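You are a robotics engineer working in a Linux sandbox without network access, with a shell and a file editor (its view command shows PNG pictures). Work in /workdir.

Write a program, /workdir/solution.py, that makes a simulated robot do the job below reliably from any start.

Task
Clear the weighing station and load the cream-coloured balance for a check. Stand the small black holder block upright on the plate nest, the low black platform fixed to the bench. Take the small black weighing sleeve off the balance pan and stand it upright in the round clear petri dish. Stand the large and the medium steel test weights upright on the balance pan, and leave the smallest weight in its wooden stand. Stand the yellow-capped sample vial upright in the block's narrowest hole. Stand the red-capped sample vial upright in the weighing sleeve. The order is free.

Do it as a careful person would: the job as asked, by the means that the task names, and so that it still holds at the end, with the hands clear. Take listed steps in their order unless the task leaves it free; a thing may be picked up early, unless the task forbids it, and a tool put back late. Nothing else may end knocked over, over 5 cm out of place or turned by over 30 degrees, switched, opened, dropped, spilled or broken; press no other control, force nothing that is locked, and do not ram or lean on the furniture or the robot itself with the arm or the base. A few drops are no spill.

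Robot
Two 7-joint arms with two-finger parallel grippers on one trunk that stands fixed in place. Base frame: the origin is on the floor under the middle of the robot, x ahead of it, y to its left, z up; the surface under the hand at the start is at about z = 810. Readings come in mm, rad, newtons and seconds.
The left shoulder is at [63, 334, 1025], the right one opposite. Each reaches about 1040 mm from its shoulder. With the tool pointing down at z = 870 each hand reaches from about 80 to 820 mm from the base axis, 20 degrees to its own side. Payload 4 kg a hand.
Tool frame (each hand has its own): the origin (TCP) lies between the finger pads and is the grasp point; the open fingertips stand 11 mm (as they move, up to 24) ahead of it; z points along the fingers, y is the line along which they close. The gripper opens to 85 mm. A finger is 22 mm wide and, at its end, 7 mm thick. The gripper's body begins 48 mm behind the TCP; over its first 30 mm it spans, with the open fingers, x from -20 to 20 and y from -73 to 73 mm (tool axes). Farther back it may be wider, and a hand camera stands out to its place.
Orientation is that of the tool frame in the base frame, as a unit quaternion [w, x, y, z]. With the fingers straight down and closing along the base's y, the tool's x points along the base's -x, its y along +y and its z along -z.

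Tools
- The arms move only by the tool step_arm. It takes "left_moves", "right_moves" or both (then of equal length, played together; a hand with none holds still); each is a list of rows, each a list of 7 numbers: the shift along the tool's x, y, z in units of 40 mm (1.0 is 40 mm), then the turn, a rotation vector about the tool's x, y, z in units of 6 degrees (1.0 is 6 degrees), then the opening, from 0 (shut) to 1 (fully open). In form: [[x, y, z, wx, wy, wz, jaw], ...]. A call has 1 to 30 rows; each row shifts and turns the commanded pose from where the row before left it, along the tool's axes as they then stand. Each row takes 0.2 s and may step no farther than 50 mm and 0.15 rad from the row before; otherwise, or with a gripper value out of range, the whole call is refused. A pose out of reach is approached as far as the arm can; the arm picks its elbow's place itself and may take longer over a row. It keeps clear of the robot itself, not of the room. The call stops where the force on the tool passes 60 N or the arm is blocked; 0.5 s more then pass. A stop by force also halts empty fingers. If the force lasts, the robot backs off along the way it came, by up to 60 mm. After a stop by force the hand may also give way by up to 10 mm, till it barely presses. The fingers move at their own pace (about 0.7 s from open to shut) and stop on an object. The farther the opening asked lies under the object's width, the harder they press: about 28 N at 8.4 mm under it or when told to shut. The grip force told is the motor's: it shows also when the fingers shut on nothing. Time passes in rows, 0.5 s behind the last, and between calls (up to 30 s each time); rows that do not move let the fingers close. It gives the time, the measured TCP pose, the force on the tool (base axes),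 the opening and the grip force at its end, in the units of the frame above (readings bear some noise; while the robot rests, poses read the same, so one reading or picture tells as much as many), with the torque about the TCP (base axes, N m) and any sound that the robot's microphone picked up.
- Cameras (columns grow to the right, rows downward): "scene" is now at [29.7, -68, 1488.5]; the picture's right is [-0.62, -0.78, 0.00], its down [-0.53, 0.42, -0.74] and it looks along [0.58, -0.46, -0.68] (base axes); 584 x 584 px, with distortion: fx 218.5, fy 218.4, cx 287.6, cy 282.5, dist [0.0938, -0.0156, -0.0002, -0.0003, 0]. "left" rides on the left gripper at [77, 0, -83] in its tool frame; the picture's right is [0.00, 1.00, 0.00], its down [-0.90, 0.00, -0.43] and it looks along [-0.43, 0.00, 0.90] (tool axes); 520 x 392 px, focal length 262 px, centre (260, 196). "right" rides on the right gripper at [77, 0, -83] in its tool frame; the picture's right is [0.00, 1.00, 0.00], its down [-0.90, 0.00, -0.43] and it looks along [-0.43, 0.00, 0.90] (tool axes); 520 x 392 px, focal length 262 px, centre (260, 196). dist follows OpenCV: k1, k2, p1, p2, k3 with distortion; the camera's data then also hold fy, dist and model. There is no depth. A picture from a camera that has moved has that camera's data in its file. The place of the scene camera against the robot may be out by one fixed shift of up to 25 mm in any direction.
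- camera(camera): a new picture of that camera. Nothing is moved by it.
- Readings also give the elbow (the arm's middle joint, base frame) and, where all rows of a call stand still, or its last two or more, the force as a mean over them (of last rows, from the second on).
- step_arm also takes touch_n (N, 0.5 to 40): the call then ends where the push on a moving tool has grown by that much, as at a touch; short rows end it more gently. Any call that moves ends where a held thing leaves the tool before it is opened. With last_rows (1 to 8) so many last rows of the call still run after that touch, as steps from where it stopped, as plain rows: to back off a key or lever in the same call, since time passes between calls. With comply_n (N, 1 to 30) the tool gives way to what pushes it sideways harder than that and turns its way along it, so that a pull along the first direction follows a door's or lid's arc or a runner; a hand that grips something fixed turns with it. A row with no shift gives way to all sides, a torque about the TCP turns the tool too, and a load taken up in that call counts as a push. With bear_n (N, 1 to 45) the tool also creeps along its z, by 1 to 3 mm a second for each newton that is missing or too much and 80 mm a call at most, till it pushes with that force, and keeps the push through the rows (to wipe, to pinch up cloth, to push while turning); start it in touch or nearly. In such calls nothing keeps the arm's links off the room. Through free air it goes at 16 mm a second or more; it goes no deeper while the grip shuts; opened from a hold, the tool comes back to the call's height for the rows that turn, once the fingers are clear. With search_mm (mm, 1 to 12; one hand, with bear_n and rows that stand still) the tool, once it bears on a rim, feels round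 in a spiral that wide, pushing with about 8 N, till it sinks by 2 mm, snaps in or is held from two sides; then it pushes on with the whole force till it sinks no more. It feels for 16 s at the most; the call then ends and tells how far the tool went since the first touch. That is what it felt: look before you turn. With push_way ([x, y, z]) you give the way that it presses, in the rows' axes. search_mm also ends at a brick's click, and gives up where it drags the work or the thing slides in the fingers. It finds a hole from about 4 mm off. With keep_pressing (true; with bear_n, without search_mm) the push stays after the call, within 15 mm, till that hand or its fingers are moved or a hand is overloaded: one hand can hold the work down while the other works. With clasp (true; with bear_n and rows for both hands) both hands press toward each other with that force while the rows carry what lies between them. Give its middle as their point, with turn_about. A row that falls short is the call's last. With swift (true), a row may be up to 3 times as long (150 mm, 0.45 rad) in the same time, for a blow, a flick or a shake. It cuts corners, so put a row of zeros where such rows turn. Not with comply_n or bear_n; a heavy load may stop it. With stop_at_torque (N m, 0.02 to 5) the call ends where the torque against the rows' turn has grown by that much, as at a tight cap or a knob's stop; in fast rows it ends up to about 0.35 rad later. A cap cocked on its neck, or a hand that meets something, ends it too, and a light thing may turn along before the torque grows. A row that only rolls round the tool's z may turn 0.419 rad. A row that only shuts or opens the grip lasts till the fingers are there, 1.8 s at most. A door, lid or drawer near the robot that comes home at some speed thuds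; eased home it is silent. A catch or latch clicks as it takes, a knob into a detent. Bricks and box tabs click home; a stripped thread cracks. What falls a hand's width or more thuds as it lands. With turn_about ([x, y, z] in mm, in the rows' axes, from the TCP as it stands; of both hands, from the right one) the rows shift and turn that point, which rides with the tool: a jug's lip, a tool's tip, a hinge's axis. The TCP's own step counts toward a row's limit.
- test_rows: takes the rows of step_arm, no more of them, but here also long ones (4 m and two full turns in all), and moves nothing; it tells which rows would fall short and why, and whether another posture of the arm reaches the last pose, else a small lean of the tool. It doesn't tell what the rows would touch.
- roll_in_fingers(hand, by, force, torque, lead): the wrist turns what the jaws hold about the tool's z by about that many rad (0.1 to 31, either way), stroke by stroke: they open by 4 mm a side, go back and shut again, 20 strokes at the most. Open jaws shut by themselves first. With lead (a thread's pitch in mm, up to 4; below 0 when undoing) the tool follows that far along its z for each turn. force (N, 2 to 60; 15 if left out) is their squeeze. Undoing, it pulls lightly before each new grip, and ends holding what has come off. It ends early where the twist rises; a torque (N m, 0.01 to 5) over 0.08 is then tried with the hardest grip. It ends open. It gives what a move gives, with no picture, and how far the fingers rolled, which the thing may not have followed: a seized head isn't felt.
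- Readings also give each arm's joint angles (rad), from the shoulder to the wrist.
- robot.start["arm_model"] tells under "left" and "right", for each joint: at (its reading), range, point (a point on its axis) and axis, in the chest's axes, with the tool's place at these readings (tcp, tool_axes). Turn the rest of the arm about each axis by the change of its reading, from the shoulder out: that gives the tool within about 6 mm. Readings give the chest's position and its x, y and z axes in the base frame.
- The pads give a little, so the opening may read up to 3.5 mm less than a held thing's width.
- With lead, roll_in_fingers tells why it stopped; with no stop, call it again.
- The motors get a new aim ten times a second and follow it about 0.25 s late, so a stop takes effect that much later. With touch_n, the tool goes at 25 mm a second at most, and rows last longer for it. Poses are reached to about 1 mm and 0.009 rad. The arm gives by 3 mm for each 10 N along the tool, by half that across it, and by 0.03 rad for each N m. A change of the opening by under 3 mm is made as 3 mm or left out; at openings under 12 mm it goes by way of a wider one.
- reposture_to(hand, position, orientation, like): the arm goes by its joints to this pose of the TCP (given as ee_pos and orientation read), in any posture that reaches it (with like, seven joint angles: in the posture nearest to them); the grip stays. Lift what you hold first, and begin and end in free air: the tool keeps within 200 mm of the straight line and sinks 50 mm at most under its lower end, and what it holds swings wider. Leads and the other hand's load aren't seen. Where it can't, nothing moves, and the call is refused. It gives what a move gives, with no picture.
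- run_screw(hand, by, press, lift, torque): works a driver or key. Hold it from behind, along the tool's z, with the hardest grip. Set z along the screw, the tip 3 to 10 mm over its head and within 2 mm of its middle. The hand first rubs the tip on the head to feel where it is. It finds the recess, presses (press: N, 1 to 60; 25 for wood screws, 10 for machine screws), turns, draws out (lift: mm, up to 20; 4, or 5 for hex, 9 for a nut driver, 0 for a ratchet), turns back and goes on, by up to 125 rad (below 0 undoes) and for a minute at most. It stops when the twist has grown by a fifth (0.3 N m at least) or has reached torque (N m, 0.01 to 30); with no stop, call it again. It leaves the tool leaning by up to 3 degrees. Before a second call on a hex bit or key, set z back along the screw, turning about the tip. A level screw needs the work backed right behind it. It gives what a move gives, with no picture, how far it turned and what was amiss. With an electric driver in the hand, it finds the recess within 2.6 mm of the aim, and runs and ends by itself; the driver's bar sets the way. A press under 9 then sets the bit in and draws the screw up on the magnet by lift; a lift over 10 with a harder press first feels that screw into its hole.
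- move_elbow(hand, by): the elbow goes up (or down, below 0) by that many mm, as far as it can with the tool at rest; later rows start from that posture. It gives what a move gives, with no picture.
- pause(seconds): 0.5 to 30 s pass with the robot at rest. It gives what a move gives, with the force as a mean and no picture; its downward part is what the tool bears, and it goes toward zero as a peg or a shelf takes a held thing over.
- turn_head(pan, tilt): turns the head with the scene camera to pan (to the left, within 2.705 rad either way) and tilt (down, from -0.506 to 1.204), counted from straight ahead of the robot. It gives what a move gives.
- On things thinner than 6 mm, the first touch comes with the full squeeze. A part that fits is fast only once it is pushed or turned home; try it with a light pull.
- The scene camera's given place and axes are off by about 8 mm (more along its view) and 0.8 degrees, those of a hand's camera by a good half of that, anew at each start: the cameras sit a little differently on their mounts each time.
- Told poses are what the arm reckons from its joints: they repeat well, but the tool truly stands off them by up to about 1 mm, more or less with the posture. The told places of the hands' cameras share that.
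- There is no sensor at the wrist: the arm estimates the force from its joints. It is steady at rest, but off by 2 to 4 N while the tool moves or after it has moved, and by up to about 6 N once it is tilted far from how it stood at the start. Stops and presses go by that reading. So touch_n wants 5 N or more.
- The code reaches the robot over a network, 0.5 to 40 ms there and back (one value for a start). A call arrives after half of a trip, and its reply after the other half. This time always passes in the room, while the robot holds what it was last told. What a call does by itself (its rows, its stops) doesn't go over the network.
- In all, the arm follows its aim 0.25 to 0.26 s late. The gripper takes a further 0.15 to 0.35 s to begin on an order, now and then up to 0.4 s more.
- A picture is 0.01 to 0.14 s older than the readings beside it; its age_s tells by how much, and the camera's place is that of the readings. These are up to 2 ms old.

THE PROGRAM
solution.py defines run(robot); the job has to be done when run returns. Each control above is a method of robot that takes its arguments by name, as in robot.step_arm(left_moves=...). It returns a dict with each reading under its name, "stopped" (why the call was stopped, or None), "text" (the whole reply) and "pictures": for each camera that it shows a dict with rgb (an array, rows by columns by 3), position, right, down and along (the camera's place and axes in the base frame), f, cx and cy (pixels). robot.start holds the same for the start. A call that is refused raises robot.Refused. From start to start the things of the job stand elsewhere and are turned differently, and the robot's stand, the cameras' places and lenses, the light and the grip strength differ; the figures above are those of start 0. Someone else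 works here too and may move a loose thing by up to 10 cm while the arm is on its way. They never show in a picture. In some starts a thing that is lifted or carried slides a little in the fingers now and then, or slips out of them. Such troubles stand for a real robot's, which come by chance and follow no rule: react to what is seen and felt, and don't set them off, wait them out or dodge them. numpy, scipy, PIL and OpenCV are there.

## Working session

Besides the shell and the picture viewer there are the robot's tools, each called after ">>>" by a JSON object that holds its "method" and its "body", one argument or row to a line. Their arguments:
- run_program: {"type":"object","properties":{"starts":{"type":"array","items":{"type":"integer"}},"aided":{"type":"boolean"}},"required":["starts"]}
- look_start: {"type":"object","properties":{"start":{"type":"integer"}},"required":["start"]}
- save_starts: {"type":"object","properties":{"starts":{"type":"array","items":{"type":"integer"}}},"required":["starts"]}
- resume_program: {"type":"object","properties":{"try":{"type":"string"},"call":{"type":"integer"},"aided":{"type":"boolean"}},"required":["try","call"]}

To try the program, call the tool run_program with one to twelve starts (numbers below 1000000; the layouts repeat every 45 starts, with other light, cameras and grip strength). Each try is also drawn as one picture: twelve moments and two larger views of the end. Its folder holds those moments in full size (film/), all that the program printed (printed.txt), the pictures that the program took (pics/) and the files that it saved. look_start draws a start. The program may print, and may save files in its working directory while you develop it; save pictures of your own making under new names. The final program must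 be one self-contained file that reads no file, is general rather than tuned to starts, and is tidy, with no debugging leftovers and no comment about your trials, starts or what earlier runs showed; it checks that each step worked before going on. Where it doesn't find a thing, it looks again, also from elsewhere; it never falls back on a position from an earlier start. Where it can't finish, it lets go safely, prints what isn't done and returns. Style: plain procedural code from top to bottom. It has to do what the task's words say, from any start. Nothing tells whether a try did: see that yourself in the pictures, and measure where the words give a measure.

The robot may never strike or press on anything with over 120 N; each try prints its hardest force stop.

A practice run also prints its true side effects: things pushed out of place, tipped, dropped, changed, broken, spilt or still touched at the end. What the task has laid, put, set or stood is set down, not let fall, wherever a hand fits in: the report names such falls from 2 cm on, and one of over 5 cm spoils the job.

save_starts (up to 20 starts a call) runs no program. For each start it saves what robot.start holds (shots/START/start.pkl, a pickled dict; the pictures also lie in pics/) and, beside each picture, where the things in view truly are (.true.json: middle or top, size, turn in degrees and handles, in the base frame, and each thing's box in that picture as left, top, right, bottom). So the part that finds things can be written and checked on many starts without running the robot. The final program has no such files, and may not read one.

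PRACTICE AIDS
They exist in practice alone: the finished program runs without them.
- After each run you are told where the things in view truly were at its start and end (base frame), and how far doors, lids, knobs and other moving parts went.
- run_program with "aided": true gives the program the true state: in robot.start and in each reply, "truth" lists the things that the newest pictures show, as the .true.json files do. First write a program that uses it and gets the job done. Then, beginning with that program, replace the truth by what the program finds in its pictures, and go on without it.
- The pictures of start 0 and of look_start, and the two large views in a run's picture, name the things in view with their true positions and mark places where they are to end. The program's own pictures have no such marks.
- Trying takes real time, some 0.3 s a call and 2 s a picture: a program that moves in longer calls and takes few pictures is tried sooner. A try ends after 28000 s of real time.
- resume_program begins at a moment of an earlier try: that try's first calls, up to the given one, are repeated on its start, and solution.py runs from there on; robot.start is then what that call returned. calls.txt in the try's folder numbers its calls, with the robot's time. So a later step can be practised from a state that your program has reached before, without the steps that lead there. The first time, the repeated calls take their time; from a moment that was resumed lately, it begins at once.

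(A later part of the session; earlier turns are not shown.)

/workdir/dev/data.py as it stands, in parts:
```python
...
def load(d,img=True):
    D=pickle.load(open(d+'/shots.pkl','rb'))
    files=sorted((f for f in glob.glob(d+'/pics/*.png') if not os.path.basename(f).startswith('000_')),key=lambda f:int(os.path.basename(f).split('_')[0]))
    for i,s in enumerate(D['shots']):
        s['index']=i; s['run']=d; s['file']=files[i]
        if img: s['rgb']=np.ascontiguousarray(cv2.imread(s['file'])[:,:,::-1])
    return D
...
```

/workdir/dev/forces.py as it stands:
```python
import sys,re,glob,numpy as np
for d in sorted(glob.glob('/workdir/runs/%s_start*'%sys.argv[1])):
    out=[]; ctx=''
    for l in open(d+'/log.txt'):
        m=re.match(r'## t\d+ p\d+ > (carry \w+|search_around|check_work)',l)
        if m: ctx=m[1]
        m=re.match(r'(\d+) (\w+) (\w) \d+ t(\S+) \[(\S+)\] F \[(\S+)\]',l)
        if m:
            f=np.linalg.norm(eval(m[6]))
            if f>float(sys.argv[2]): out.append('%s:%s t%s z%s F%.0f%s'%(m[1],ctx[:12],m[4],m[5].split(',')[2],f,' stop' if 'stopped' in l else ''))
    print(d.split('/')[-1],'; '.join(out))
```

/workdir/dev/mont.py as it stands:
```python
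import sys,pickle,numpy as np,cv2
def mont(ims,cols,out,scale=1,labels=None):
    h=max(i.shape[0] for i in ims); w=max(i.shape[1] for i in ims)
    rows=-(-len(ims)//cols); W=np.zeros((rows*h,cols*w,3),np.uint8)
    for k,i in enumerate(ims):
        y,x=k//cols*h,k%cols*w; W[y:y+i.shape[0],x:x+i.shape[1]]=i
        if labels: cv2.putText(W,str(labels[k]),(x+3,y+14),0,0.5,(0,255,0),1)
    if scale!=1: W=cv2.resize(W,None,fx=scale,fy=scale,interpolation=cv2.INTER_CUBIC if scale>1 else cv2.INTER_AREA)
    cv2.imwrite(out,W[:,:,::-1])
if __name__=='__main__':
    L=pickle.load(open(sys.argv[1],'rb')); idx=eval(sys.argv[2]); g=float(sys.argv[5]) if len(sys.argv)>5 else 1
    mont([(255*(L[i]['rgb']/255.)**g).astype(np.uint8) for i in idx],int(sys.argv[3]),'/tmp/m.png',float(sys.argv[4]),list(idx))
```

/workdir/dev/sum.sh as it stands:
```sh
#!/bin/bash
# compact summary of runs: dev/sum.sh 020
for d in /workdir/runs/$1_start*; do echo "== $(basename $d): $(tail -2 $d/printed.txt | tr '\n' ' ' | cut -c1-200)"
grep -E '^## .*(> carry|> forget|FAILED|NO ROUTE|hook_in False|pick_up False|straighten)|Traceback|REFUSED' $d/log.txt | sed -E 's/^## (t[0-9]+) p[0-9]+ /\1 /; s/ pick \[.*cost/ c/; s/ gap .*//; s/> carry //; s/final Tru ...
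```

View /tmp/m.png

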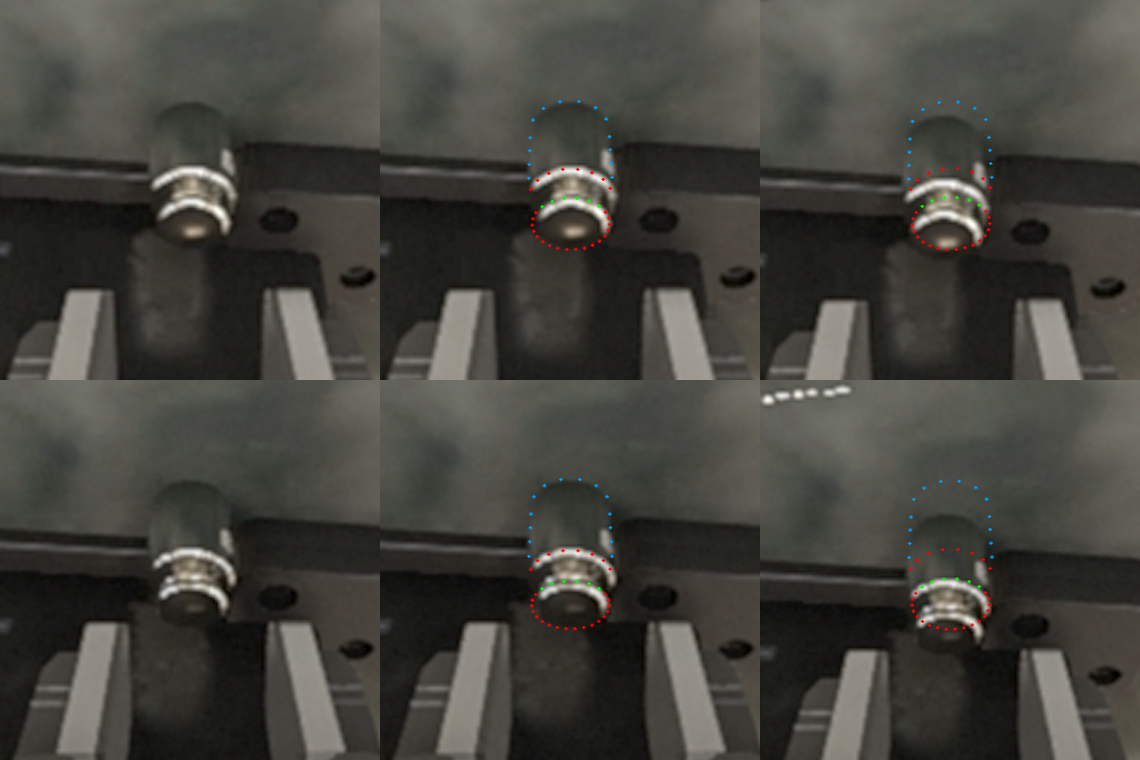

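>>> {"method": "run_program", "body": {
  "starts": [20025,20026,20028,20029,20030,20031,20032,20033,20036,20037],
  "aided": true
}}

```text
start 20025: the program ran to its end; ended at 742 s after 433 calls; force stops 0; side effects: none; picture: runs/040_start20025/film.png
truly, at the start (base frame, mm): vial holder block middle [845.0, -528.0, 836.0], turned 140.0 degrees; plate nest top [447.0, -716.0, 839.0], turned 0.0 degrees; weighing sleeve top [742.0, -253.0, 871.0], turned 0.0 degrees; petri dish top [672.0, -815.0, 814.0], turned 111.0 degrees; hundred gram test weight middle [365.0, -231.0, 829.0], turned -79.0 degrees; weighing pan top [742.0, -253.0, 868.0], turned 0.0 degrees; fifty gram test weight middle [419.0, -327.0, 825.0], turned -111.0 degrees; sample vial middle [408.0, -771.0, 833.0], turned -64.0 degrees; holder block narrow hole top [846.0, -546.0, 835.0], turned 140.0 degrees; sample vial middle [316.0, -227.0, 833.0], turned 104.0 degrees; glass vial middle [437.0, -599.0, 962.0], turned 30.0 degrees; rear clamp jaw middle [437.0, -577.0, 925.0], slid to -1.1 (shut -1.0, open 3.0); front clamp jaw middle [437.0, -620.0, 925.0], slid to -1.1 (shut -1.0, open 3.0); vial cap middle [454.0, -193.0, 946.0], turned 165.0 degrees; vial cap middle [474.0, -193.0, 946.0], turned -53.0 degrees; vial cap middle [434.0, -193.0, 946.0], turned -30.0 degrees
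truly, at the end (base frame, mm): vial holder block middle [438.0, -719.0, 865.0], turned 178.0 degrees; plate nest top [447.0, -716.0, 839.0], turned 0.0 degrees; weighing sleeve top [673.0, -816.0, 817.0], turned -47.0 degrees; petri dish top [672.0, -815.0, 814.0], turned 111.0 degrees; hundred gram test weight middle [761.0, -242.0, 887.0], turned -97.0 degrees; weighing pan top [742.0, -253.0, 867.0], turned 0.0 degrees; fifty gram test weight middle [724.0, -262.0, 882.0], turned -49.0 degrees; sample vial middle [450.0, -733.0, 887.0], turned -120.0 degrees; holder block narrow hole top [450.0, -733.0, 864.0], turned 178.0 degrees; emergency stop middle [135.0, -719.0, 899.0], slid to 0.0 (shut 0.0, open 6.0); clamp valve middle [132.0, -795.0, 862.0], turned to 0.0 degrees (shut 0.0, open 90.0); air pump switch middle [72.0, -795.0, 862.0], turned to 0.0 degrees (shut 0.0, open 90.0); sample vial middle [240.0, -915.0, 836.0], turned -12.0 degrees; shaker heat dial middle [7.0, -796.0, 862.0], turned to -60.0 degrees (shut -60.0, open 60.0); shaker run key middle [6.0, -717.0, 876.0], slid to -0.0 (shut 0.0, open 2.0); sample vial middle [280.0, -915.0, 836.0], turned 19.0 degrees
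truly, parts that move: rear clamp jaw slides from -1 (shut) to 3 (open) mm: -1.1 at the start, -1.1 to -1.1 on the way, -1.1 at the end; front clamp jaw slides from -1 (shut) to 3 (open) mm: -1.1 at the start, -1.1 to -1.1 on the way, -1.1 at the end; emergency stop slides from 0 (shut) to 6 (open) mm: 0 at the start, 0 to 0 on the way, 0 at the end; clamp valve turns from 0 (shut) to 90 (open) degrees: 0 at the start, 0 to 0 on the way, 0 at the end; air pump switch turns from 0 (shut) to 90 (open) degrees: 0 at the start, 0 to 0 on the way, 0 at the end; shaker heat dial turns from -60 (shut) to 60 (open) degrees: -60 at the start, -60 to -60 on the way, -60 at the end; shaker run key slides from 0 (shut) to 2 (open) mm: -0 at the start, -0 to -0 on the way, -0 at the end; balance calibrate key slides from 0 (shut) to 2 (open) mm: -0 at the start, -0 to -0 on the way, -0 at the end
Everything is in its place.
sim 742 s, cpu 88 s, 68 pictures, tries 0112121

start 20026: the program ran to its end; ended at 554 s after 326 calls; force stops 0; side effects: none; picture: runs/040_start20026/film.png
truly, at the start (base frame, mm): vial holder block middle [791.0, 100.0, 836.0], turned 8.0 degrees; plate nest top [786.0, -226.0, 839.0], turned 45.0 degrees; weighing sleeve top [696.0, 325.0, 871.0], turned -129.0 degrees; petri dish top [911.0, -163.0, 814.0], turned 33.0 degrees; hundred gram test weight middle [418.0, -69.0, 829.0], turned 144.0 degrees; weighing pan top [668.0, 310.0, 868.0], turned 45.0 degrees; fifty gram test weight middle [554.0, 46.0, 825.0], turned -16.0 degrees; sample vial middle [822.0, -278.0, 833.0], turned -4.0 degrees; holder block narrow hole top [777.0, 111.0, 835.0], turned 8.0 degrees; sample vial middle [485.0, -18.0, 833.0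], turned -13.0 degrees; vial cap middle [478.0, 206.0, 946.0], turned -69.0 degrees; vial cap middle [465.0, 192.0, 946.0], turned -44.0 degrees; vial cap middle [493.0, 191.0, 946.0], turned -91.0 degrees; vial cap middle [451.0, 177.0, 946.0], turned -13.0 degrees; vial cap middle [507.0, 178.0, 946.0], turned -120.0 degrees; glass vial middle [478.0, 206.0, 926.0], turned -69.0 degrees
truly, at the end (base frame, mm): vial holder block middle [786.0, -223.0, 865.0], turned 47.0 degrees; plate nest top [786.0, -226.0, 839.0], turned 45.0 degrees; weighing sleeve top [910.0, -163.0, 817.0], turned 136.0 degrees; petri dish top [911.0, -163.0, 814.0], turned 33.0 degrees; hundred gram test weight middle [695.0, 320.0, 887.0], turned -132.0 degrees; weighing pan top [668.0, 310.0, 867.0], turned 45.0 degrees; fifty gram test weight middle [655.0, 309.0, 882.0], turned -28.0 degrees; sample vial middle [766.0, -223.0, 887.0], turned -9.0 degrees; holder block narrow hole top [767.0, -223.0, 864.0], turned 47.0 degrees; sample vial middle [911.0, -163.0, 840.0], turned 27.0 degrees; barrier belt middle [145.0, 784.0, 929.0], its own corners [[-156.0, 1076.0, 905.0], [447.0, 492.0, 905.0], [447.0, 492.0, 955.0], [-156.0, 1076.0, 955.0]], 8% lying open; barrier belt middle [366.0, 1052.0, 929.0], its own corners [[84.0, 1323.0, 905.0], [648.0, 781.0, 905.0], [648.0, 781.0, 955.0], [84.0, 1323.0, 955.0]], 8% lying open; mains switch middle [442.0, -684.0, 862.0], turned to 90.0 degrees (shut 0.0, open 90.0)
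truly, parts that move: balance power key slides from 0 (shut) to 2 (open) mm: -0 at the start, -0 to -0 on the way, -0 at the end; rear clamp jaw slides from -1 (shut) to 3 (open) mm: -1.1 at the start, -1.1 to -1.1 on the way, -1.1 at the end; front clamp jaw slides from -1 (shut) to 3 (open) mm: -1.1 at the start, -1.1 to -1.1 on the way, -1.1 at the end; emergency stop slides from 0 (shut) to 6 (open) mm: 0 at the start, 0 to 0 on the way, 0 at the end; shaker run key slides from 0 (shut) to 2 (open) mm: -0 at the start, -0 to -0 on the way, -0 at the end; shaker heat dial turns from -60 (shut) to 60 (open) degrees: -60 at the start, -60 to -60 on the way, -60 at the end; air pump switch turns from 0 (shut) to 90 (open) degrees: 0 at the start, 0 to 0 on the way, 0 at the end; shaker speed dial turns from -60 (shut) to 60 (open) degrees: -60 at the start, -60 to -60 on the way, -60 at the end
Everything is in its place.
sim 554 s, cpu 72 s, 54 pictures, tries 0111111

start 20028: the program ran to its end; ended at 655 s after 370 calls; force stops 0; side effects: none; picture: runs/040_start20028/film.png
truly, at the start (base frame, mm): vial holder block middle [917.0, 244.0, 836.0], turned 97.0 degrees; plate nest top [786.0, -226.0, 839.0], turned 45.0 degrees; weighing sleeve top [668.0, 310.0, 871.0], turned 45.0 degrees; petri dish top [986.0, 99.0, 814.0], turned 3.0 degrees; hundred gram test weight middle [602.0, -107.0, 829.0], turned -62.0 degrees; weighing pan top [668.0, 310.0, 868.0], turned 45.0 degrees; fifty gram test weight middle [361.0, 3.0, 825.0], turned -155.0 degrees; sample vial middle [952.0, -117.0, 833.0], turned -86.0 degrees; holder block narrow hole top [905.0, 230.0, 835.0], turned 97.0 degrees; sample vial middle [677.0, 140.0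, 833.0], turned -105.0 degrees; vial cap middle [478.0, 206.0, 946.0], turned -69.0 degrees; vial cap middle [465.0, 192.0, 946.0], turned -44.0 degrees; vial cap middle [493.0, 191.0, 946.0], turned -91.0 degrees; vial cap middle [451.0, 177.0, 946.0], turned -13.0 degrees; vial cap middle [507.0, 178.0, 946.0], turned -120.0 degrees; glass vial middle [478.0, 206.0, 926.0], turned -69.0 degrees
truly, at the end (base frame, mm): vial holder block middle [786.0, -225.0, 865.0], turned 49.0 degrees; plate nest top [786.0, -226.0, 839.0], turned 45.0 degrees; weighing sleeve top [988.0, 100.0, 817.0], turned -48.0 degrees; petri dish top [987.0, 100.0, 814.0], turned 3.0 degrees; hundred gram test weight middle [688.0, 318.0, 887.0], turned -35.0 degrees; weighing pan top [668.0, 310.0, 867.0], turned 45.0 degrees; fifty gram test weight middle [647.0, 307.0, 882.0], turned -60.0 degrees; sample vial middle [768.0, -227.0, 887.0], turned -50.0 degrees; holder block narrow hole top [768.0, -226.0, 864.0], turned 49.0 degrees; sample vial middle [987.0, 99.0, 840.0], turned 179.0 degrees; barrier belt middle [145.0, 784.0, 929.0], its own corners [[-156.0, 1076.0, 905.0], [447.0, 492.0, 905.0], [447.0, 492.0, 955.0], [-156.0, 1076.0, 955.0]], 8% lying open; barrier belt middle [366.0, 1052.0, 929.0], its own corners [[84.0, 1323.0, 905.0], [648.0, 781.0, 905.0], [648.0, 781.0, 955.0], [84.0, 1323.0, 955.0]], 8% lying open; mains switch middle [442.0, -684.0, 862.0], turned to 90.0 degrees (shut 0.0, open 90.0)
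truly, parts that move: balance power key slides from 0 (shut) to 2 (open) mm: -0 at the start, -0 to -0 on the way, -0 at the end; rear clamp jaw slides from -1 (shut) to 3 (open) mm: -1.1 at the start, -1.1 to -1.1 on the way, -1.1 at the end; front clamp jaw slides from -1 (shut) to 3 (open) mm: -1.1 at the start, -1.1 to -1.1 on the way, -1.1 at the end; emergency stop slides from 0 (shut) to 6 (open) mm: 0 at the start, 0 to 0 on the way, 0 at the end; shaker run key slides from 0 (shut) to 2 (open) mm: -0 at the start, -0 to -0 on the way, -0 at the end; shaker heat dial turns from -60 (shut) to 60 (open) degrees: -60 at the start, -60 to -60 on the way, -60 at the end; air pump switch turns from 0 (shut) to 90 (open) degrees: 0 at the start, 0 to 0 on the way, 0 at the end; shaker speed dial turns from -60 (shut) to 60 (open) degrees: -60 at the start, -60 to -60 on the way, -60 at the end
Everything is in its place.
sim 655 s, cpu 82 s, 57 pictures, tries 0211111

start 20029: the program ran to its end; ended at 600 s after 362 calls; force stops 0; side effects: none; picture: runs/040_start20029/film.png
truly, at the start (base frame, mm): vial holder block middle [892.0, 98.0, 836.0], turned 5.0 degrees; plate nest top [751.0, -261.0, 839.0], turned 45.0 degrees; weighing sleeve top [633.0, 275.0, 871.0], turned 45.0 degrees; petri dish top [746.0, -145.0, 814.0], turned -136.0 degrees; hundred gram test weight middle [486.0, -151.0, 829.0], turned 106.0 degrees; weighing pan top [633.0, 275.0, 868.0], turned 45.0 degrees; fifty gram test weight middle [429.0, -35.0, 825.0], turned -57.0 degrees; sample vial middle [682.0, -339.0, 833.0], turned -152.0 degrees; holder block narrow hole top [878.0, 111.0, 835.0], turned 5.0 degrees; sample vial middle [315.0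, 102.0, 833.0], turned -140.0 degrees; vial cap middle [429.0, 156.0, 946.0], turned -44.0 degrees; vial cap middle [443.0, 170.0, 946.0], turned -69.0 degrees; vial cap middle [415.0, 142.0, 946.0], turned -13.0 degrees; vial cap middle [458.0, 156.0, 946.0], turned -91.0 degrees; vial cap middle [401.0, 128.0, 946.0], turned -8.0 degrees; vial cap middle [472.0, 142.0, 946.0], turned -120.0 degrees
truly, at the end (base frame, mm): vial holder block middle [751.0, -260.0, 865.0], turned 46.0 degrees; plate nest top [751.0, -261.0, 839.0], turned 45.0 degrees; weighing sleeve top [747.0, -145.0, 817.0], turned -54.0 degrees; petri dish top [746.0, -145.0, 814.0], turned -136.0 degrees; hundred gram test weight middle [649.0, 281.0, 887.0], turned -131.0 degrees; weighing pan top [633.0, 275.0, 867.0], turned 45.0 degrees; fifty gram test weight middle [610.0, 271.0, 882.0], turned -79.0 degrees; sample vial middle [733.0, -259.0, 887.0], turned -175.0 degrees; holder block narrow hole top [733.0, -260.0, 864.0], turned 46.0 degrees; sample vial middle [747.0, -144.0, 840.0], turned -104.0 degrees; barrier belt middle [110.0, 748.0, 929.0], its own corners [[-192.0, 1040.0, 905.0], [412.0, 457.0, 905.0], [412.0, 457.0, 955.0], [-192.0, 1040.0, 955.0]], 8% lying open; barrier belt middle [331.0, 1016.0, 929.0], its own corners [[49.0, 1288.0, 905.0], [612.0, 745.0, 905.0], [612.0, 745.0, 955.0], [49.0, 1288.0, 955.0]], 8% lying open; mains switch middle [407.0, -719.0, 862.0], turned to 90.0 degrees (shut 0.0, open 90.0); shaker speed dial middle [451.0, -675.0, 862.0], turned to -60.0 degrees (shut -60.0, open 60.0)
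truly, parts that move: balance power key slides from 0 (shut) to 2 (open) mm: -0 at the start, -0 to -0 on the way, -0 at the end; emergency stop slides from 0 (shut) to 6 (open) mm: 0 at the start, 0 to 0 on the way, 0 at the end; front clamp jaw slides from -1 (shut) to 3 (open) mm: -1.1 at the start, -1.1 to -1.1 on the way, -1.1 at the end; rear clamp jaw slides from -1 (shut) to 3 (open) mm: -1.1 at the start, -1.1 to -1.1 on the way, -1.1 at the end; shaker run key slides from 0 (shut) to 2 (open) mm: -0 at the start, -0 to -0 on the way, -0 at the end; shaker speed dial turns from -60 (shut) to 60 (open) degrees: -60 at the start, -60 to -60 on the way, -60 at the end; shaker heat dial turns from -60 (shut) to 60 (open) degrees: -60 at the start, -60 to -60 on the way, -60 at the end; mains switch turns from 0 (shut) to 90 (open) degrees: 90 at the start, 90 to 90 on the way, 90 at the end
Everything is in its place.
sim 600 s, cpu 85 s, 62 pictures, tries 0311111

start 20030: the program ran to its end; ended at 1220 s after 735 calls; force stops 0; side effects: none; picture: runs/040_start20030/film.png
truly, at the start (base frame, mm): vial holder block middle [886.0, 135.0, 836.0], turned 63.0 degrees; plate nest top [822.0, -261.0, 839.0], turned 45.0 degrees; weighing sleeve top [709.0, 295.0, 871.0], turned -173.0 degrees; petri dish top [913.0, -5.0, 814.0], turned 144.0 degrees; hundred gram test weight middle [507.0, 5.0, 829.0], turned -157.0 degrees; weighing pan top [704.0, 275.0, 868.0], turned 45.0 degrees; fifty gram test weight middle [611.0, 13.0, 825.0], turned -85.0 degrees; sample vial middle [958.0, -330.0, 833.0], turned -178.0 degrees; holder block narrow hole top [868.0, 130.0, 835.0], turned 63.0 degrees; sample vial middle [428.0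, -65.0, 833.0], turned -112.0 degrees; vial cap middle [471.0, 128.0, 946.0], turned -8.0 degrees; vial cap middle [486.0, 142.0, 946.0], turned -13.0 degrees; vial cap middle [457.0, 114.0, 946.0], turned -150.0 degrees; vial cap middle [500.0, 156.0, 946.0], turned -44.0 degrees; vial cap middle [443.0, 100.0, 946.0], turned 15.0 degrees; vial cap middle [514.0, 170.0, 946.0], turned -69.0 degrees
truly, at the end (base frame, mm): vial holder block middle [820.0, -259.0, 865.0], turned 135.0 degrees; plate nest top [822.0, -261.0, 839.0], turned 45.0 degrees; weighing sleeve top [913.0, -5.0, 817.0], turned 122.0 degrees; petri dish top [913.0, -5.0, 814.0], turned 144.0 degrees; hundred gram test weight middle [696.0, 256.0, 887.0], turned 149.0 degrees; weighing pan top [704.0, 275.0, 867.0], turned 45.0 degrees; fifty gram test weight middle [721.0, 282.0, 882.0], turned -100.0 degrees; sample vial middle [820.0, -278.0, 887.0], turned -134.0 degrees; holder block narrow hole top [820.0, -277.0, 864.0], turned 135.0 degrees; barrier belt middle [181.0, 748.0, 929.0], its own corners [[-121.0, 1040.0, 905.0], [482.0, 457.0, 905.0], [482.0, 457.0, 955.0], [-121.0, 1040.0, 955.0]], 8% lying open; barrier belt middle [401.0, 1016.0, 929.0], its own corners [[120.0, 1288.0, 905.0], [683.0, 745.0, 905.0], [683.0, 745.0, 955.0], [120.0, 1288.0, 955.0]], 8% lying open
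truly, parts that move: emergency stop slides from 0 (shut) to 6 (open) mm: 0 at the start, 0 to 0 on the way, 0 at the end; front clamp jaw slides from -1 (shut) to 3 (open) mm: -1.1 at the start, -1.1 to -1.1 on the way, -1.1 at the end; shaker run key slides from 0 (shut) to 2 (open) mm: -0 at the start, -0 to -0 on the way, -0 at the end; rear clamp jaw slides from -1 (shut) to 3 (open) mm: -1.1 at the start, -1.1 to -1.1 on the way, -1.1 at the end; clamp valve turns from 0 (shut) to 90 (open) degrees: 0 at the start, 0 to 0 on the way, 0 at the end; mains switch turns from 0 (shut) to 90 (open) degrees: 90 at the start, 90 to 90 on the way, 90 at the end; shaker speed dial turns from -60 (shut) to 60 (open) degrees: -60 at the start, -60 to -60 on the way, -60 at the end; shaker heat dial turns from -60 (shut) to 60 (open) degrees: -60 at the start, -60 to -60 on the way, -60 at the end
Everything is in its place.
sim 1220 s, cpu 110 s, 143 pictures, tries 0211111

start 20031: the program ran to its end; ended at 515 s after 313 calls; force stops 0; side effects: none; picture: runs/040_start20031/film.png
truly, at the start (base frame, mm): vial holder block middle [534.0, 745.0, 836.0], turned -68.0 degrees; plate nest top [765.0, 447.0, 839.0], turned 90.0 degrees; weighing sleeve top [296.0, 728.0, 871.0], turned -44.0 degrees; petri dish top [702.0, 758.0, 814.0], turned -87.0 degrees; hundred gram test weight middle [567.0, 349.0, 829.0], turned -58.0 degrees; weighing pan top [303.0, 742.0, 868.0], turned 90.0 degrees; fifty gram test weight middle [444.0, 434.0, 825.0], turned -171.0 degrees; sample vial middle [763.0, 654.0, 833.0], turned 102.0 degrees; holder block narrow hole top [542.0, 762.0, 835.0], turned -68.0 degrees; sample vial middle [418.0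, 361.0, 833.0], turned 56.0 degrees; vial cap middle [303.0, 474.0, 946.0], turned -118.0 degrees; vial cap middle [303.0, 494.0, 946.0], turned -72.0 degrees; vial cap middle [303.0, 454.0, 946.0], turned 142.0 degrees; vial cap middle [303.0, 514.0, 946.0], turned -76.0 degrees; vial cap middle [283.0, 474.0, 946.0], turned 83.0 degrees; vial cap middle [303.0, 534.0, 946.0], turned -161.0 degrees
truly, at the end (base frame, mm): vial holder block middle [765.0, 450.0, 865.0], turned -52.0 degrees; plate nest top [765.0, 447.0, 839.0], turned 90.0 degrees; weighing sleeve top [704.0, 759.0, 817.0], turned -108.0 degrees; petri dish top [702.0, 758.0, 814.0], turned -87.0 degrees; hundred gram test weight middle [292.0, 760.0, 887.0], turned 132.0 degrees; weighing pan top [303.0, 742.0, 867.0], turned 90.0 degrees; fifty gram test weight middle [292.0, 724.0, 882.0], turned -47.0 degrees; sample vial middle [767.0, 468.0, 887.0], turned 68.0 degrees; sample vial middle [704.0, 759.0, 840.0], turned 24.0 degrees; balance tare key middle [300.0, 865.0, 1065.0], slid to -0.0 (shut 0.0, open 2.0); balance calibrate key middle [345.0, 865.0, 1065.0], slid to -0.0 (shut 0.0, open 2.0); balance cable middle [392.0, 920.0, 954.0]; vial cap middle [243.0, 534.0, 946.0], turned -24.0 degrees; vial cap middle [263.0, 534.0, 946.0], turned -46.0 degrees; vial cap middle [283.0, 534.0, 946.0], turned -75.0 degrees; vial cap middle [303.0, 534.0, 946.0], turned -161.0 degrees
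truly, parts that move: rear clamp jaw slides from -1 (shut) to 3 (open) mm: -1.1 at the start, -1.1 to -1.1 on the way, -1.1 at the end; front clamp jaw slides from -1 (shut) to 3 (open) mm: -1.1 at the start, -1.1 to -1.1 on the way, -1.1 at the end; balance tare key slides from 0 (shut) to 2 (open) mm: -0 at the start, -0 to -0 on the way, -0 at the end; balance power key slides from 0 (shut) to 2 (open) mm: -0 at the start, -0 to -0 on the way, -0 at the end; balance calibrate key slides from 0 (shut) to 2 (open) mm: -0 at the start, -0 to -0 on the way, -0 at the end; emergency stop slides from 0 (shut) to 6 (open) mm: 0 at the start, 0 to 0 on the way, 0 at the end; shaker run key slides from 0 (shut) to 2 (open) mm: -0 at the start, -0 to -0 on the way, -0 at the end; shaker speed dial turns from -60 (shut) to 60 (open) degrees: -60 at the start, -60 to -60 on the way, -60 at the end
Everything is in its place.
sim 515 s, cpu 78 s, 56 pictures, tries 0211111

start 20032: the program ran to its end; ended at 705 s after 395 calls; force stops 0; side effects: none; picture: runs/040_start20032/film.png
truly, at the start (base frame, mm): vial holder block middle [920.0, 200.0, 836.0], turned 80.0 degrees; plate nest top [857.0, -226.0, 839.0], turned 45.0 degrees; weighing sleeve top [736.0, 331.0, 871.0], turned 157.0 degrees; petri dish top [917.0, 23.0, 814.0], turned 147.0 degrees; hundred gram test weight middle [570.0, 73.0, 829.0], turned -95.0 degrees; weighing pan top [739.0, 310.0, 868.0], turned 45.0 degrees; fifty gram test weight middle [601.0, -142.0, 825.0], turned -167.0 degrees; sample vial middle [841.0, -54.0, 833.0], turned 49.0 degrees; holder block narrow hole top [905.0, 190.0, 835.0], turned 80.0 degrees; sample vial middle [443.0, -8.0,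 833.0], turned -83.0 degrees; vial cap middle [535.0, 192.0, 946.0], turned -44.0 degrees; vial cap middle [521.0, 177.0, 946.0], turned -13.0 degrees; vial cap middle [549.0, 206.0, 946.0], turned -69.0 degrees; vial cap middle [507.0, 163.0, 946.0], turned -8.0 degrees; vial cap middle [564.0, 191.0, 946.0], turned -91.0 degrees; vial cap middle [493.0, 149.0, 946.0], turned -150.0 degrees
truly, at the end (base frame, mm): vial holder block middle [858.0, -226.0, 865.0], turned 137.0 degrees; plate nest top [857.0, -226.0, 839.0], turned 45.0 degrees; weighing sleeve top [917.0, 23.0, 817.0], turned 172.0 degrees; petri dish top [917.0, 23.0, 814.0], turned 147.0 degrees; hundred gram test weight middle [720.0, 309.0, 887.0], turned -159.0 degrees; weighing pan top [739.0, 310.0, 867.0], turned 45.0 degrees; fifty gram test weight middle [745.0, 332.0, 882.0], turned -116.0 degrees; sample vial middle [857.0, -244.0, 887.0], turned 57.0 degrees; holder block narrow hole top [858.0, -244.0, 864.0], turned 137.0 degrees; sample vial middle [917.0, 24.0, 840.0], turned -131.0 degrees; barrier belt middle [216.0, 784.0, 929.0], its own corners [[-85.0, 1076.0, 905.0], [518.0, 492.0, 905.0], [518.0, 492.0, 955.0], [-85.0, 1076.0, 955.0]], 8% lying open; barrier belt middle [437.0, 1052.0, 929.0], its own corners [[155.0, 1323.0, 905.0], [719.0, 781.0, 905.0], [719.0, 781.0, 955.0], [155.0, 1323.0, 955.0]], 8% lying open
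truly, parts that move: emergency stop slides from 0 (shut) to 6 (open) mm: 0 at the start, 0 to 0 on the way, 0 at the end; shaker run key slides from 0 (shut) to 2 (open) mm: -0 at the start, -0 to -0 on the way, -0 at the end; clamp valve turns from 0 (shut) to 90 (open) degrees: 0 at the start, 0 to 0 on the way, 0 at the end; air pump switch turns from 0 (shut) to 90 (open) degrees: 0 at the start, 0 to 0 on the way, 0 at the end; shaker heat dial turns from -60 (shut) to 60 (open) degrees: -60 at the start, -60 to -60 on the way, -60 at the end; front clamp jaw slides from -1 (shut) to 3 (open) mm: -1.1 at the start, -1.1 to -1.1 on the way, -1.1 at the end; rear clamp jaw slides from -1 (shut) to 3 (open) mm: -1.1 at the start, -1.1 to -1.1 on the way, -1.1 at the end; mains switch turns from 0 (shut) to 90 (open) degrees: 90 at the start, 90 to 90 on the way, 90 at the end
Everything is in its place.
sim 704 s, cpu 84 s, 65 pictures, tries 0211111

start 20033: the program ran to its end; ended at 566 s after 336 calls; force stops 0; side effects: none; picture: runs/040_start20033/film.png
truly, at the start (base frame, mm): vial holder block middle [809.0, -618.0, 836.0], turned -90.0 degrees; plate nest top [446.0, -766.0, 839.0], turned 0.0 degrees; weighing sleeve top [766.0, -324.0, 871.0], turned -79.0 degrees; petri dish top [580.0, -769.0, 814.0], turned -113.0 degrees; hundred gram test weight middle [349.0, -256.0, 829.0], turned -101.0 degrees; weighing pan top [742.0, -303.0, 868.0], turned 0.0 degrees; fifty gram test weight middle [361.0, -202.0, 825.0], turned 27.0 degrees; sample vial middle [697.0, -765.0, 833.0], turned -132.0 degrees; holder block narrow hole top [822.0, -605.0, 835.0], turned -90.0 degrees; sample vial middle [482.0, -421.0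, 833.0], turned 145.0 degrees; vial cap middle [454.0, -303.0, 946.0], turned 52.0 degrees; vial cap middle [474.0, -303.0, 946.0], turned 152.0 degrees; vial cap middle [494.0, -303.0, 946.0], turned -162.0 degrees; vial cap middle [434.0, -283.0, 946.0], turned 145.0 degrees; glass vial middle [454.0, -303.0, 926.0], turned 52.0 degrees; vial cap middle [454.0, -283.0, 946.0], turned -90.0 degrees
truly, at the end (base frame, mm): vial holder block middle [450.0, -766.0, 865.0], turned -89.0 degrees; plate nest top [446.0, -766.0, 839.0], turned 0.0 degrees; weighing sleeve top [579.0, -770.0, 817.0], turned -129.0 degrees; petri dish top [580.0, -769.0, 814.0], turned -113.0 degrees; hundred gram test weight middle [722.0, -291.0, 887.0], turned -48.0 degrees; weighing pan top [742.0, -303.0, 867.0], turned 0.0 degrees; fifty gram test weight middle [760.0, -290.0, 882.0], turned 128.0 degrees; sample vial middle [463.0, -753.0, 887.0], turned -117.0 degrees; holder block narrow hole top [463.0, -753.0, 864.0], turned -89.0 degrees; sample vial middle [579.0, -770.0, 840.0], turned 65.0 degrees; emergency stop middle [135.0, -769.0, 899.0], slid to 0.0 (shut 0.0, open 6.0); clamp valve middle [132.0, -845.0, 862.0], turned to 0.0 degrees (shut 0.0, open 90.0); air pump switch middle [72.0, -845.0, 862.0], turned to 0.0 degrees (shut 0.0, open 90.0); shaker run key middle [6.0, -767.0, 876.0], slid to -0.0 (shut 0.0, open 2.0); glass vial middle [437.0, -649.0, 962.0], turned 30.0 degrees; shaker heat dial middle [7.0, -846.0, 862.0], turned to -60.0 degrees (shut -60.0, open 60.0)
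truly, parts that move: rear clamp jaw slides from -1 (shut) to 3 (open) mm: -1.1 at the start, -1.1 to -1.1 on the way, -1.1 at the end; front clamp jaw slides from -1 (shut) to 3 (open) mm: -1.1 at the start, -1.1 to -1.1 on the way, -1.1 at the end; emergency stop slides from 0 (shut) to 6 (open) mm: 0 at the start, 0 to 0 on the way, 0 at the end; clamp valve turns from 0 (shut) to 90 (open) degrees: 0 at the start, 0 to 0 on the way, 0 at the end; air pump switch turns from 0 (shut) to 90 (open) degrees: 0 at the start, 0 to 0 on the way, 0 at the end; shaker run key slides from 0 (shut) to 2 (open) mm: -0 at the start, -0 to -0 on the way, -0 at the end; shaker heat dial turns from -60 (shut) to 60 (open) degrees: -60 at the start, -60 to -60 on the way, -60 at the end; balance calibrate key slides from 0 (shut) to 2 (open) mm: -0 at the start, -0 to -0 on the way, -0 at the end
Everything is in its place.
sim 566 s, cpu 80 s, 56 pictures, tries 0111111

start 20036: the program ran to its end; ended at 822 s after 464 calls; force stops 0; side effects: none; picture: runs/040_start20036/film.png
truly, at the start (base frame, mm): vial holder block middle [617.0, -614.0, 836.0], turned 177.0 degrees; plate nest top [396.0, -716.0, 839.0], turned 0.0 degrees; weighing sleeve top [675.0, -241.0, 871.0], turned 75.0 degrees; petri dish top [707.0, -759.0, 814.0], turned -21.0 degrees; hundred gram test weight middle [248.0, -219.0, 829.0], turned -65.0 degrees; weighing pan top [692.0, -253.0, 868.0], turned 0.0 degrees; fifty gram test weight middle [344.0, -480.0, 825.0], turned 104.0 degrees; sample vial middle [287.0, -759.0, 833.0], turned 172.0 degrees; holder block narrow hole top [629.0, -628.0, 835.0], turned 177.0 degrees; sample vial middle [313.0, -567.0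, 833.0], turned -110.0 degrees; glass vial middle [387.0, -599.0, 962.0], turned 30.0 degrees; rear clamp jaw middle [387.0, -577.0, 925.0], slid to -1.1 (shut -1.0, open 3.0); vial cap middle [464.0, -193.0, 946.0], turned -89.0 degrees; vial cap middle [444.0, -193.0, 946.0], turned -58.0 degrees; vial cap middle [484.0, -193.0, 946.0], turned -114.0 degrees; vial cap middle [424.0, -193.0, 946.0], turned -53.0 degrees
truly, at the end (base frame, mm): vial holder block middle [400.0, -715.0, 865.0], turned 132.0 degrees; plate nest top [396.0, -716.0, 839.0], turned 0.0 degrees; weighing sleeve top [709.0, -759.0, 817.0], turned 79.0 degrees; petri dish top [707.0, -759.0, 814.0], turned -21.0 degrees; hundred gram test weight middle [674.0, -241.0, 887.0], turned 13.0 degrees; weighing pan top [692.0, -253.0, 867.0], turned 0.0 degrees; fifty gram test weight middle [711.0, -261.0, 882.0], turned 140.0 degrees; sample vial middle [398.0, -734.0, 887.0], turned -163.0 degrees; holder block narrow hole top [398.0, -734.0, 864.0], turned 132.0 degrees; emergency stop middle [85.0, -719.0, 899.0], slid to 0.0 (shut 0.0, open 6.0); clamp valve middle [82.0, -795.0, 862.0], turned to 0.0 degrees (shut 0.0, open 90.0); air pump switch middle [22.0, -795.0, 862.0], turned to 0.0 degrees (shut 0.0, open 90.0); glass vial middle [387.0, -599.0, 962.0], turned 30.0 degrees; sample vial middle [190.0, -915.0, 836.0], turned -12.0 degrees; sample vial middle [230.0, -915.0, 836.0], turned 19.0 degrees; front clamp jaw middle [387.0, -620.0, 925.0], slid to -1.1 (shut -1.0, open 3.0)
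truly, parts that move: rear clamp jaw slides from -1 (shut) to 3 (open) mm: -1.1 at the start, -1.1 to -1.1 on the way, -1.1 at the end; front clamp jaw slides from -1 (shut) to 3 (open) mm: -1.1 at the start, -1.1 to -1.1 on the way, -1.1 at the end; clamp valve turns from 0 (shut) to 90 (open) degrees: 0 at the start, 0 to 0 on the way, 0 at the end; air pump switch turns from 0 (shut) to 90 (open) degrees: 0 at the start, 0 to 0 on the way, 0 at the end; emergency stop slides from 0 (shut) to 6 (open) mm: 0 at the start, 0 to 0 on the way, 0 at the end; balance calibrate key slides from 0 (shut) to 2 (open) mm: -0 at the start, -0 to -0 on the way, -0 at the end; balance tare key slides from 0 (shut) to 2 (open) mm: -0 at the start, -0 to -0 on the way, -0 at the end; balance power key slides from 0 (shut) to 2 (open) mm: -0 at the start, -0 to -0 on the way, -0 at the end
Everything is in its place.
sim 822 s, cpu 125 s, 80 pictures, tries 0121111

start 20037: the program ran to its end; ended at 569 s after 335 calls; force stops 0; side effects: none; picture: runs/040_start20037/film.png
truly, at the start (base frame, mm): vial holder block middle [865.0, 170.0, 836.0], turned -169.0 degrees; plate nest top [822.0, -261.0, 839.0], turned 45.0 degrees; weighing sleeve top [689.0, 252.0, 871.0], turned -8.0 degrees; petri dish top [901.0, -37.0, 814.0], turned -16.0 degrees; hundred gram test weight middle [426.0, -12.0, 829.0], turned 74.0 degrees; weighing pan top [704.0, 275.0, 868.0], turned 45.0 degrees; fifty gram test weight middle [609.0, -32.0, 825.0], turned 166.0 degrees; sample vial middle [950.0, -232.0, 833.0], turned -159.0 degrees; holder block narrow hole top [880.0, 159.0, 835.0], turned -169.0 degrees; sample vial middle [758.0, 117.0, 833.0],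 turned -33.0 degrees; vial cap middle [471.0, 128.0, 946.0], turned -8.0 degrees; vial cap middle [486.0, 142.0, 946.0], turned -13.0 degrees; vial cap middle [457.0, 114.0, 946.0], turned -150.0 degrees; vial cap middle [500.0, 156.0, 946.0], turned -44.0 degrees; vial cap middle [443.0, 100.0, 946.0], turned 15.0 degrees; vial cap middle [514.0, 170.0, 946.0], turned -69.0 degrees
truly, at the end (base frame, mm): vial holder block middle [823.0, -256.0, 865.0], turned -124.0 degrees; plate nest top [822.0, -261.0, 839.0], turned 45.0 degrees; weighing sleeve top [899.0, -35.0, 817.0], turned -60.0 degrees; petri dish top [901.0, -37.0, 814.0], turned -16.0 degrees; hundred gram test weight middle [681.0, 272.0, 887.0], turned 73.0 degrees; weighing pan top [704.0, 275.0, 867.0], turned 45.0 degrees; fifty gram test weight middle [722.0, 283.0, 882.0], turned -165.0 degrees; sample vial middle [841.0, -254.0, 887.0], turned -170.0 degrees; holder block narrow hole top [841.0, -254.0, 864.0], turned -124.0 degrees; sample vial middle [900.0, -35.0, 840.0], turned -87.0 degrees; barrier belt middle [181.0, 748.0, 929.0], its own corners [[-121.0, 1040.0, 905.0], [482.0, 457.0, 905.0], [482.0, 457.0, 955.0], [-121.0, 1040.0, 955.0]], 8% lying open; barrier belt middle [401.0, 1016.0, 929.0], its own corners [[120.0, 1288.0, 905.0], [683.0, 745.0, 905.0], [683.0, 745.0, 955.0], [120.0, 1288.0, 955.0]], 8% lying open
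truly, parts that move: emergency stop slides from 0 (shut) to 6 (open) mm: 0 at the start, 0 to 0 on the way, 0 at the end; rear clamp jaw slides from -1 (shut) to 3 (open) mm: -1.1 at the start, -1.1 to -1.1 on the way, -1.1 at the end; front clamp jaw slides from -1 (shut) to 3 (open) mm: -1.1 at the start, -1.1 to -1.1 on the way, -1.1 at the end; shaker run key slides from 0 (shut) to 2 (open) mm: -0 at the start, -0 to -0 on the way, -0 at the end; clamp valve turns from 0 (shut) to 90 (open) degrees: 0 at the start, 0 to 0 on the way, 0 at the end; air pump switch turns from 0 (shut) to 90 (open) degrees: 0 at the start, 0 to 0 on the way, 0 at the end; shaker speed dial turns from -60 (shut) to 60 (open) degrees: -60 at the start, -60 to -60 on the way, -60 at the end; mains switch turns from 0 (shut) to 90 (open) degrees: 90 at the start, 90 to 90 on the way, 90 at the end
Everything is in its place.
sim 569 s, cpu 70 s, 52 pictures, tries 0111111
```

```bash
cd /workdir; dev/sum.sh 040; python3 dev/forces.py 040 9 | cut -c1-300; cat > dev/endcheck.py <<'E'
# last true sighting of every task thing in a dev run
import sys; exec(open('/workdir/dev/off.py').read())
for d in sorted(glob.glob('/workdir/runs/%s_start*'%sys.argv[1])):
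    D=pickle.load(open(d+'/shots.pkl','rb')); last={}
    for s in D['shots'][-6:]:
        for t in s['truth'] or []:
            if t['name']=='sample vial': last[tuple(np.round(t['centre'],-1))]=(t['centre'],t.get('tilt',0))
    print(d[-16:],[v for v in last.values() if v[0][2]>837])
E
python3 dev/endcheck.py 040;  python3 dev/endcheck.py 039 | grep 119
```

```text
== 040_start20025: Everything is in its place. sim 742 s, cpu 88 s, 68 pictures, tries 0112121 
t200 sleeve right c 0.04 ;t246 block right c 0.30 ;t294 yellow vial right c 1.35 ;t333 < hook_in False 15.33;t354 < hook_in False 15.63;t371 < hook_in False 16.33;t394 < hook_in False 14.40;t415 < hook_in False 14.80;t434 medium weight right c 1.44 ;t450 > forget medium weight;t450 < pick_up False 31.70;t450 > forget medium weight;t474 red vial right c 1.59 ;t538 large weight left c 1.85 ;t596 medium weight right c 0.32 ;t650 yellow vial right c 0.56 ;
== 040_start20026: Everything is in its place. sim 554 s, cpu 72 s, 54 pictures, tries 0111111 
t181 block right c 0.28 ;t224 sleeve right c 1.16 ;t278 large weight left c 0.27 ;t334 medium weight left c 0.26 ;t373 red vial right c 0.60 ;t446 yellow vial right c 1.72 ;
== 040_start20028: Everything is in its place. sim 655 s, cpu 82 s, 57 pictures, tries 0211111 
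t203 sleeve left c 1.46 ;t255 large weight left c 0.21 ;t301 medium weight left c 0.30 ;t351 red vial left c 1.35 ;t407 block left c 3.63 ASIDE;t450 block right c 0.26 ;t508 yellow vial right c 1.06 ;t634 > straighten_arm right;
== 040_start20029: Everything is in its place. sim 600 s, cpu 85 s, 62 pictures, tries 0311111 
t160 sleeve left c 0.36 ;t222 large weight left c 0.26 ;t269 medium weight left c 0.32 ;t311 block right c 1.35 ;t349 TRAVEL FAILED right [747.4,-268.4,915.1,75.9,54.0] [877;t359 red vial right c 1.81 ;t423 block right c 0.38 ;t442 TRAVEL FAILED right [744.6,-264.3,918.2,45.9,38.0] [878;t456 block right c 0.16 ;t503 yellow vial right c 0.55 ;
== 040_start20030: Everything is in its place. sim 1220 s, cpu 110 s, 143 pictures, tries 0211111 
t732 sleeve right c 0.68 ;t783 medium weight left c 0.40 ;t842 large weight right c 0.74 ;t901 red vial left c 1.31 ;t981 block left c 3.25 ASIDE;t1018 block right c 0.14 ;t1076 yellow vial right c 0.74 ;t1198 > straighten_arm right;
== 040_start20031: Everything is in its place. sim 515 s, cpu 78 s, 56 pictures, tries 0211111 
t172 block left c 0.04 ;t183 > forget block;t183 < pick_up False 60.40;t183 > forget block;t192 sleeve left c 0.12 ;t239 red vial left c 0.53 ;t295 large weight left c 0.72 ;t345 medium weight left c 0.39 ;t388 block left c 0.09 ;t430 yellow vial left c 0.51 ;
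== 040_start20032: Everything is in its place. sim 704 s, cpu 84 s, 65 pictures, tries 0211111 
t240 sleeve left c 0.57 ;t291 medium weight left c 0.22 ;t333 large weight right c 1.05 ;t383 red vial left c 1.41 ;t455 block left c 3.63 ASIDE;t495 block right c 0.32 ;t558 yellow vial right c 0.60 ;
== 040_start20033: Everything is in its place. sim 566 s, cpu 80 s, 56 pictures, tries 0111111 
t240 block right c 0.17 ;t283 sleeve right c 0.19 ;t330 red vial right c 0.20 ;t390 yellow vial right c 0.53 ;t435 medium weight right c 2.06 ;t484 large weight right c 1.63 ;
== 040_start20036: Everything is in its place. sim 822 s, cpu 125 s, 80 pictures, tries 0121111 
t266 > straighten_arm left;t354 block right c 0.05 ;t410 sleeve right c 0.06 ;t462 medium weight left c 0.50 ;t521 large weight left c 0.36 ;t565 red vial right c 0.67 ;t636 yellow vial right c 0.69 ;t727 red vial right c 0.03 ;
== 040_start20037: Everything is in its place. sim 569 s, cpu 70 s, 52 pictures, tries 0111111 
t150 sleeve right c 0.34 ;t208 red vial right c 0.23 ;t260 medium weight left c 0.37 ;t317 large weight left c 0.06 ;t364 block right c 1.69 ;t426 yellow vial right c 1.47 ;t547 > straighten_arm right;
040_start20025 
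040_start20026 
040_start20028 
040_start20029 
040_start20030 
040_start20031 
040_start20032 
040_start20033 
040_start20036 
040_start20037 
s/040_start20025 [([673.0, -815.0, 840.0], 0), ([450.0, -733.0, 887.0], 0)]
s/040_start20026 [([766.0, -223.0, 887.0], 0), ([911.0, -163.0, 840.0], 0)]
s/040_start20028 [([768.0, -227.0, 887.0], 0), ([987.0, 99.0, 840.0], 0)]
s/040_start20029 [([733.0, -259.0, 887.0], 0), ([747.0, -144.0, 840.0], 0)]
s/040_start20030 [([913.0, -5.0, 840.0], 0), ([820.0, -278.0, 887.0], 0)]
s/040_start20031 [([767.0, 468.0, 887.0], 0), ([704.0, 759.0, 840.0], 0)]
s/040_start20032 [([857.0, -244.0, 887.0], 0), ([917.0, 24.0, 840.0], 0)]
s/040_start20033 [([463.0, -753.0, 887.0], 0), ([579.0, -770.0, 840.0], 0)]
s/040_start20036 [([398.0, -734.0, 887.0], 0), ([709.0, -759.0, 840.0], 0)]
s/040_start20037 [([841.0, -254.0, 887.0], 0), ([900.0, -35.0, 840.0], 0)]
uns/039_start119 [([718.0, -523.0, 887.0], 0), ([841.0, -423.0, 840.0], 0)]
```

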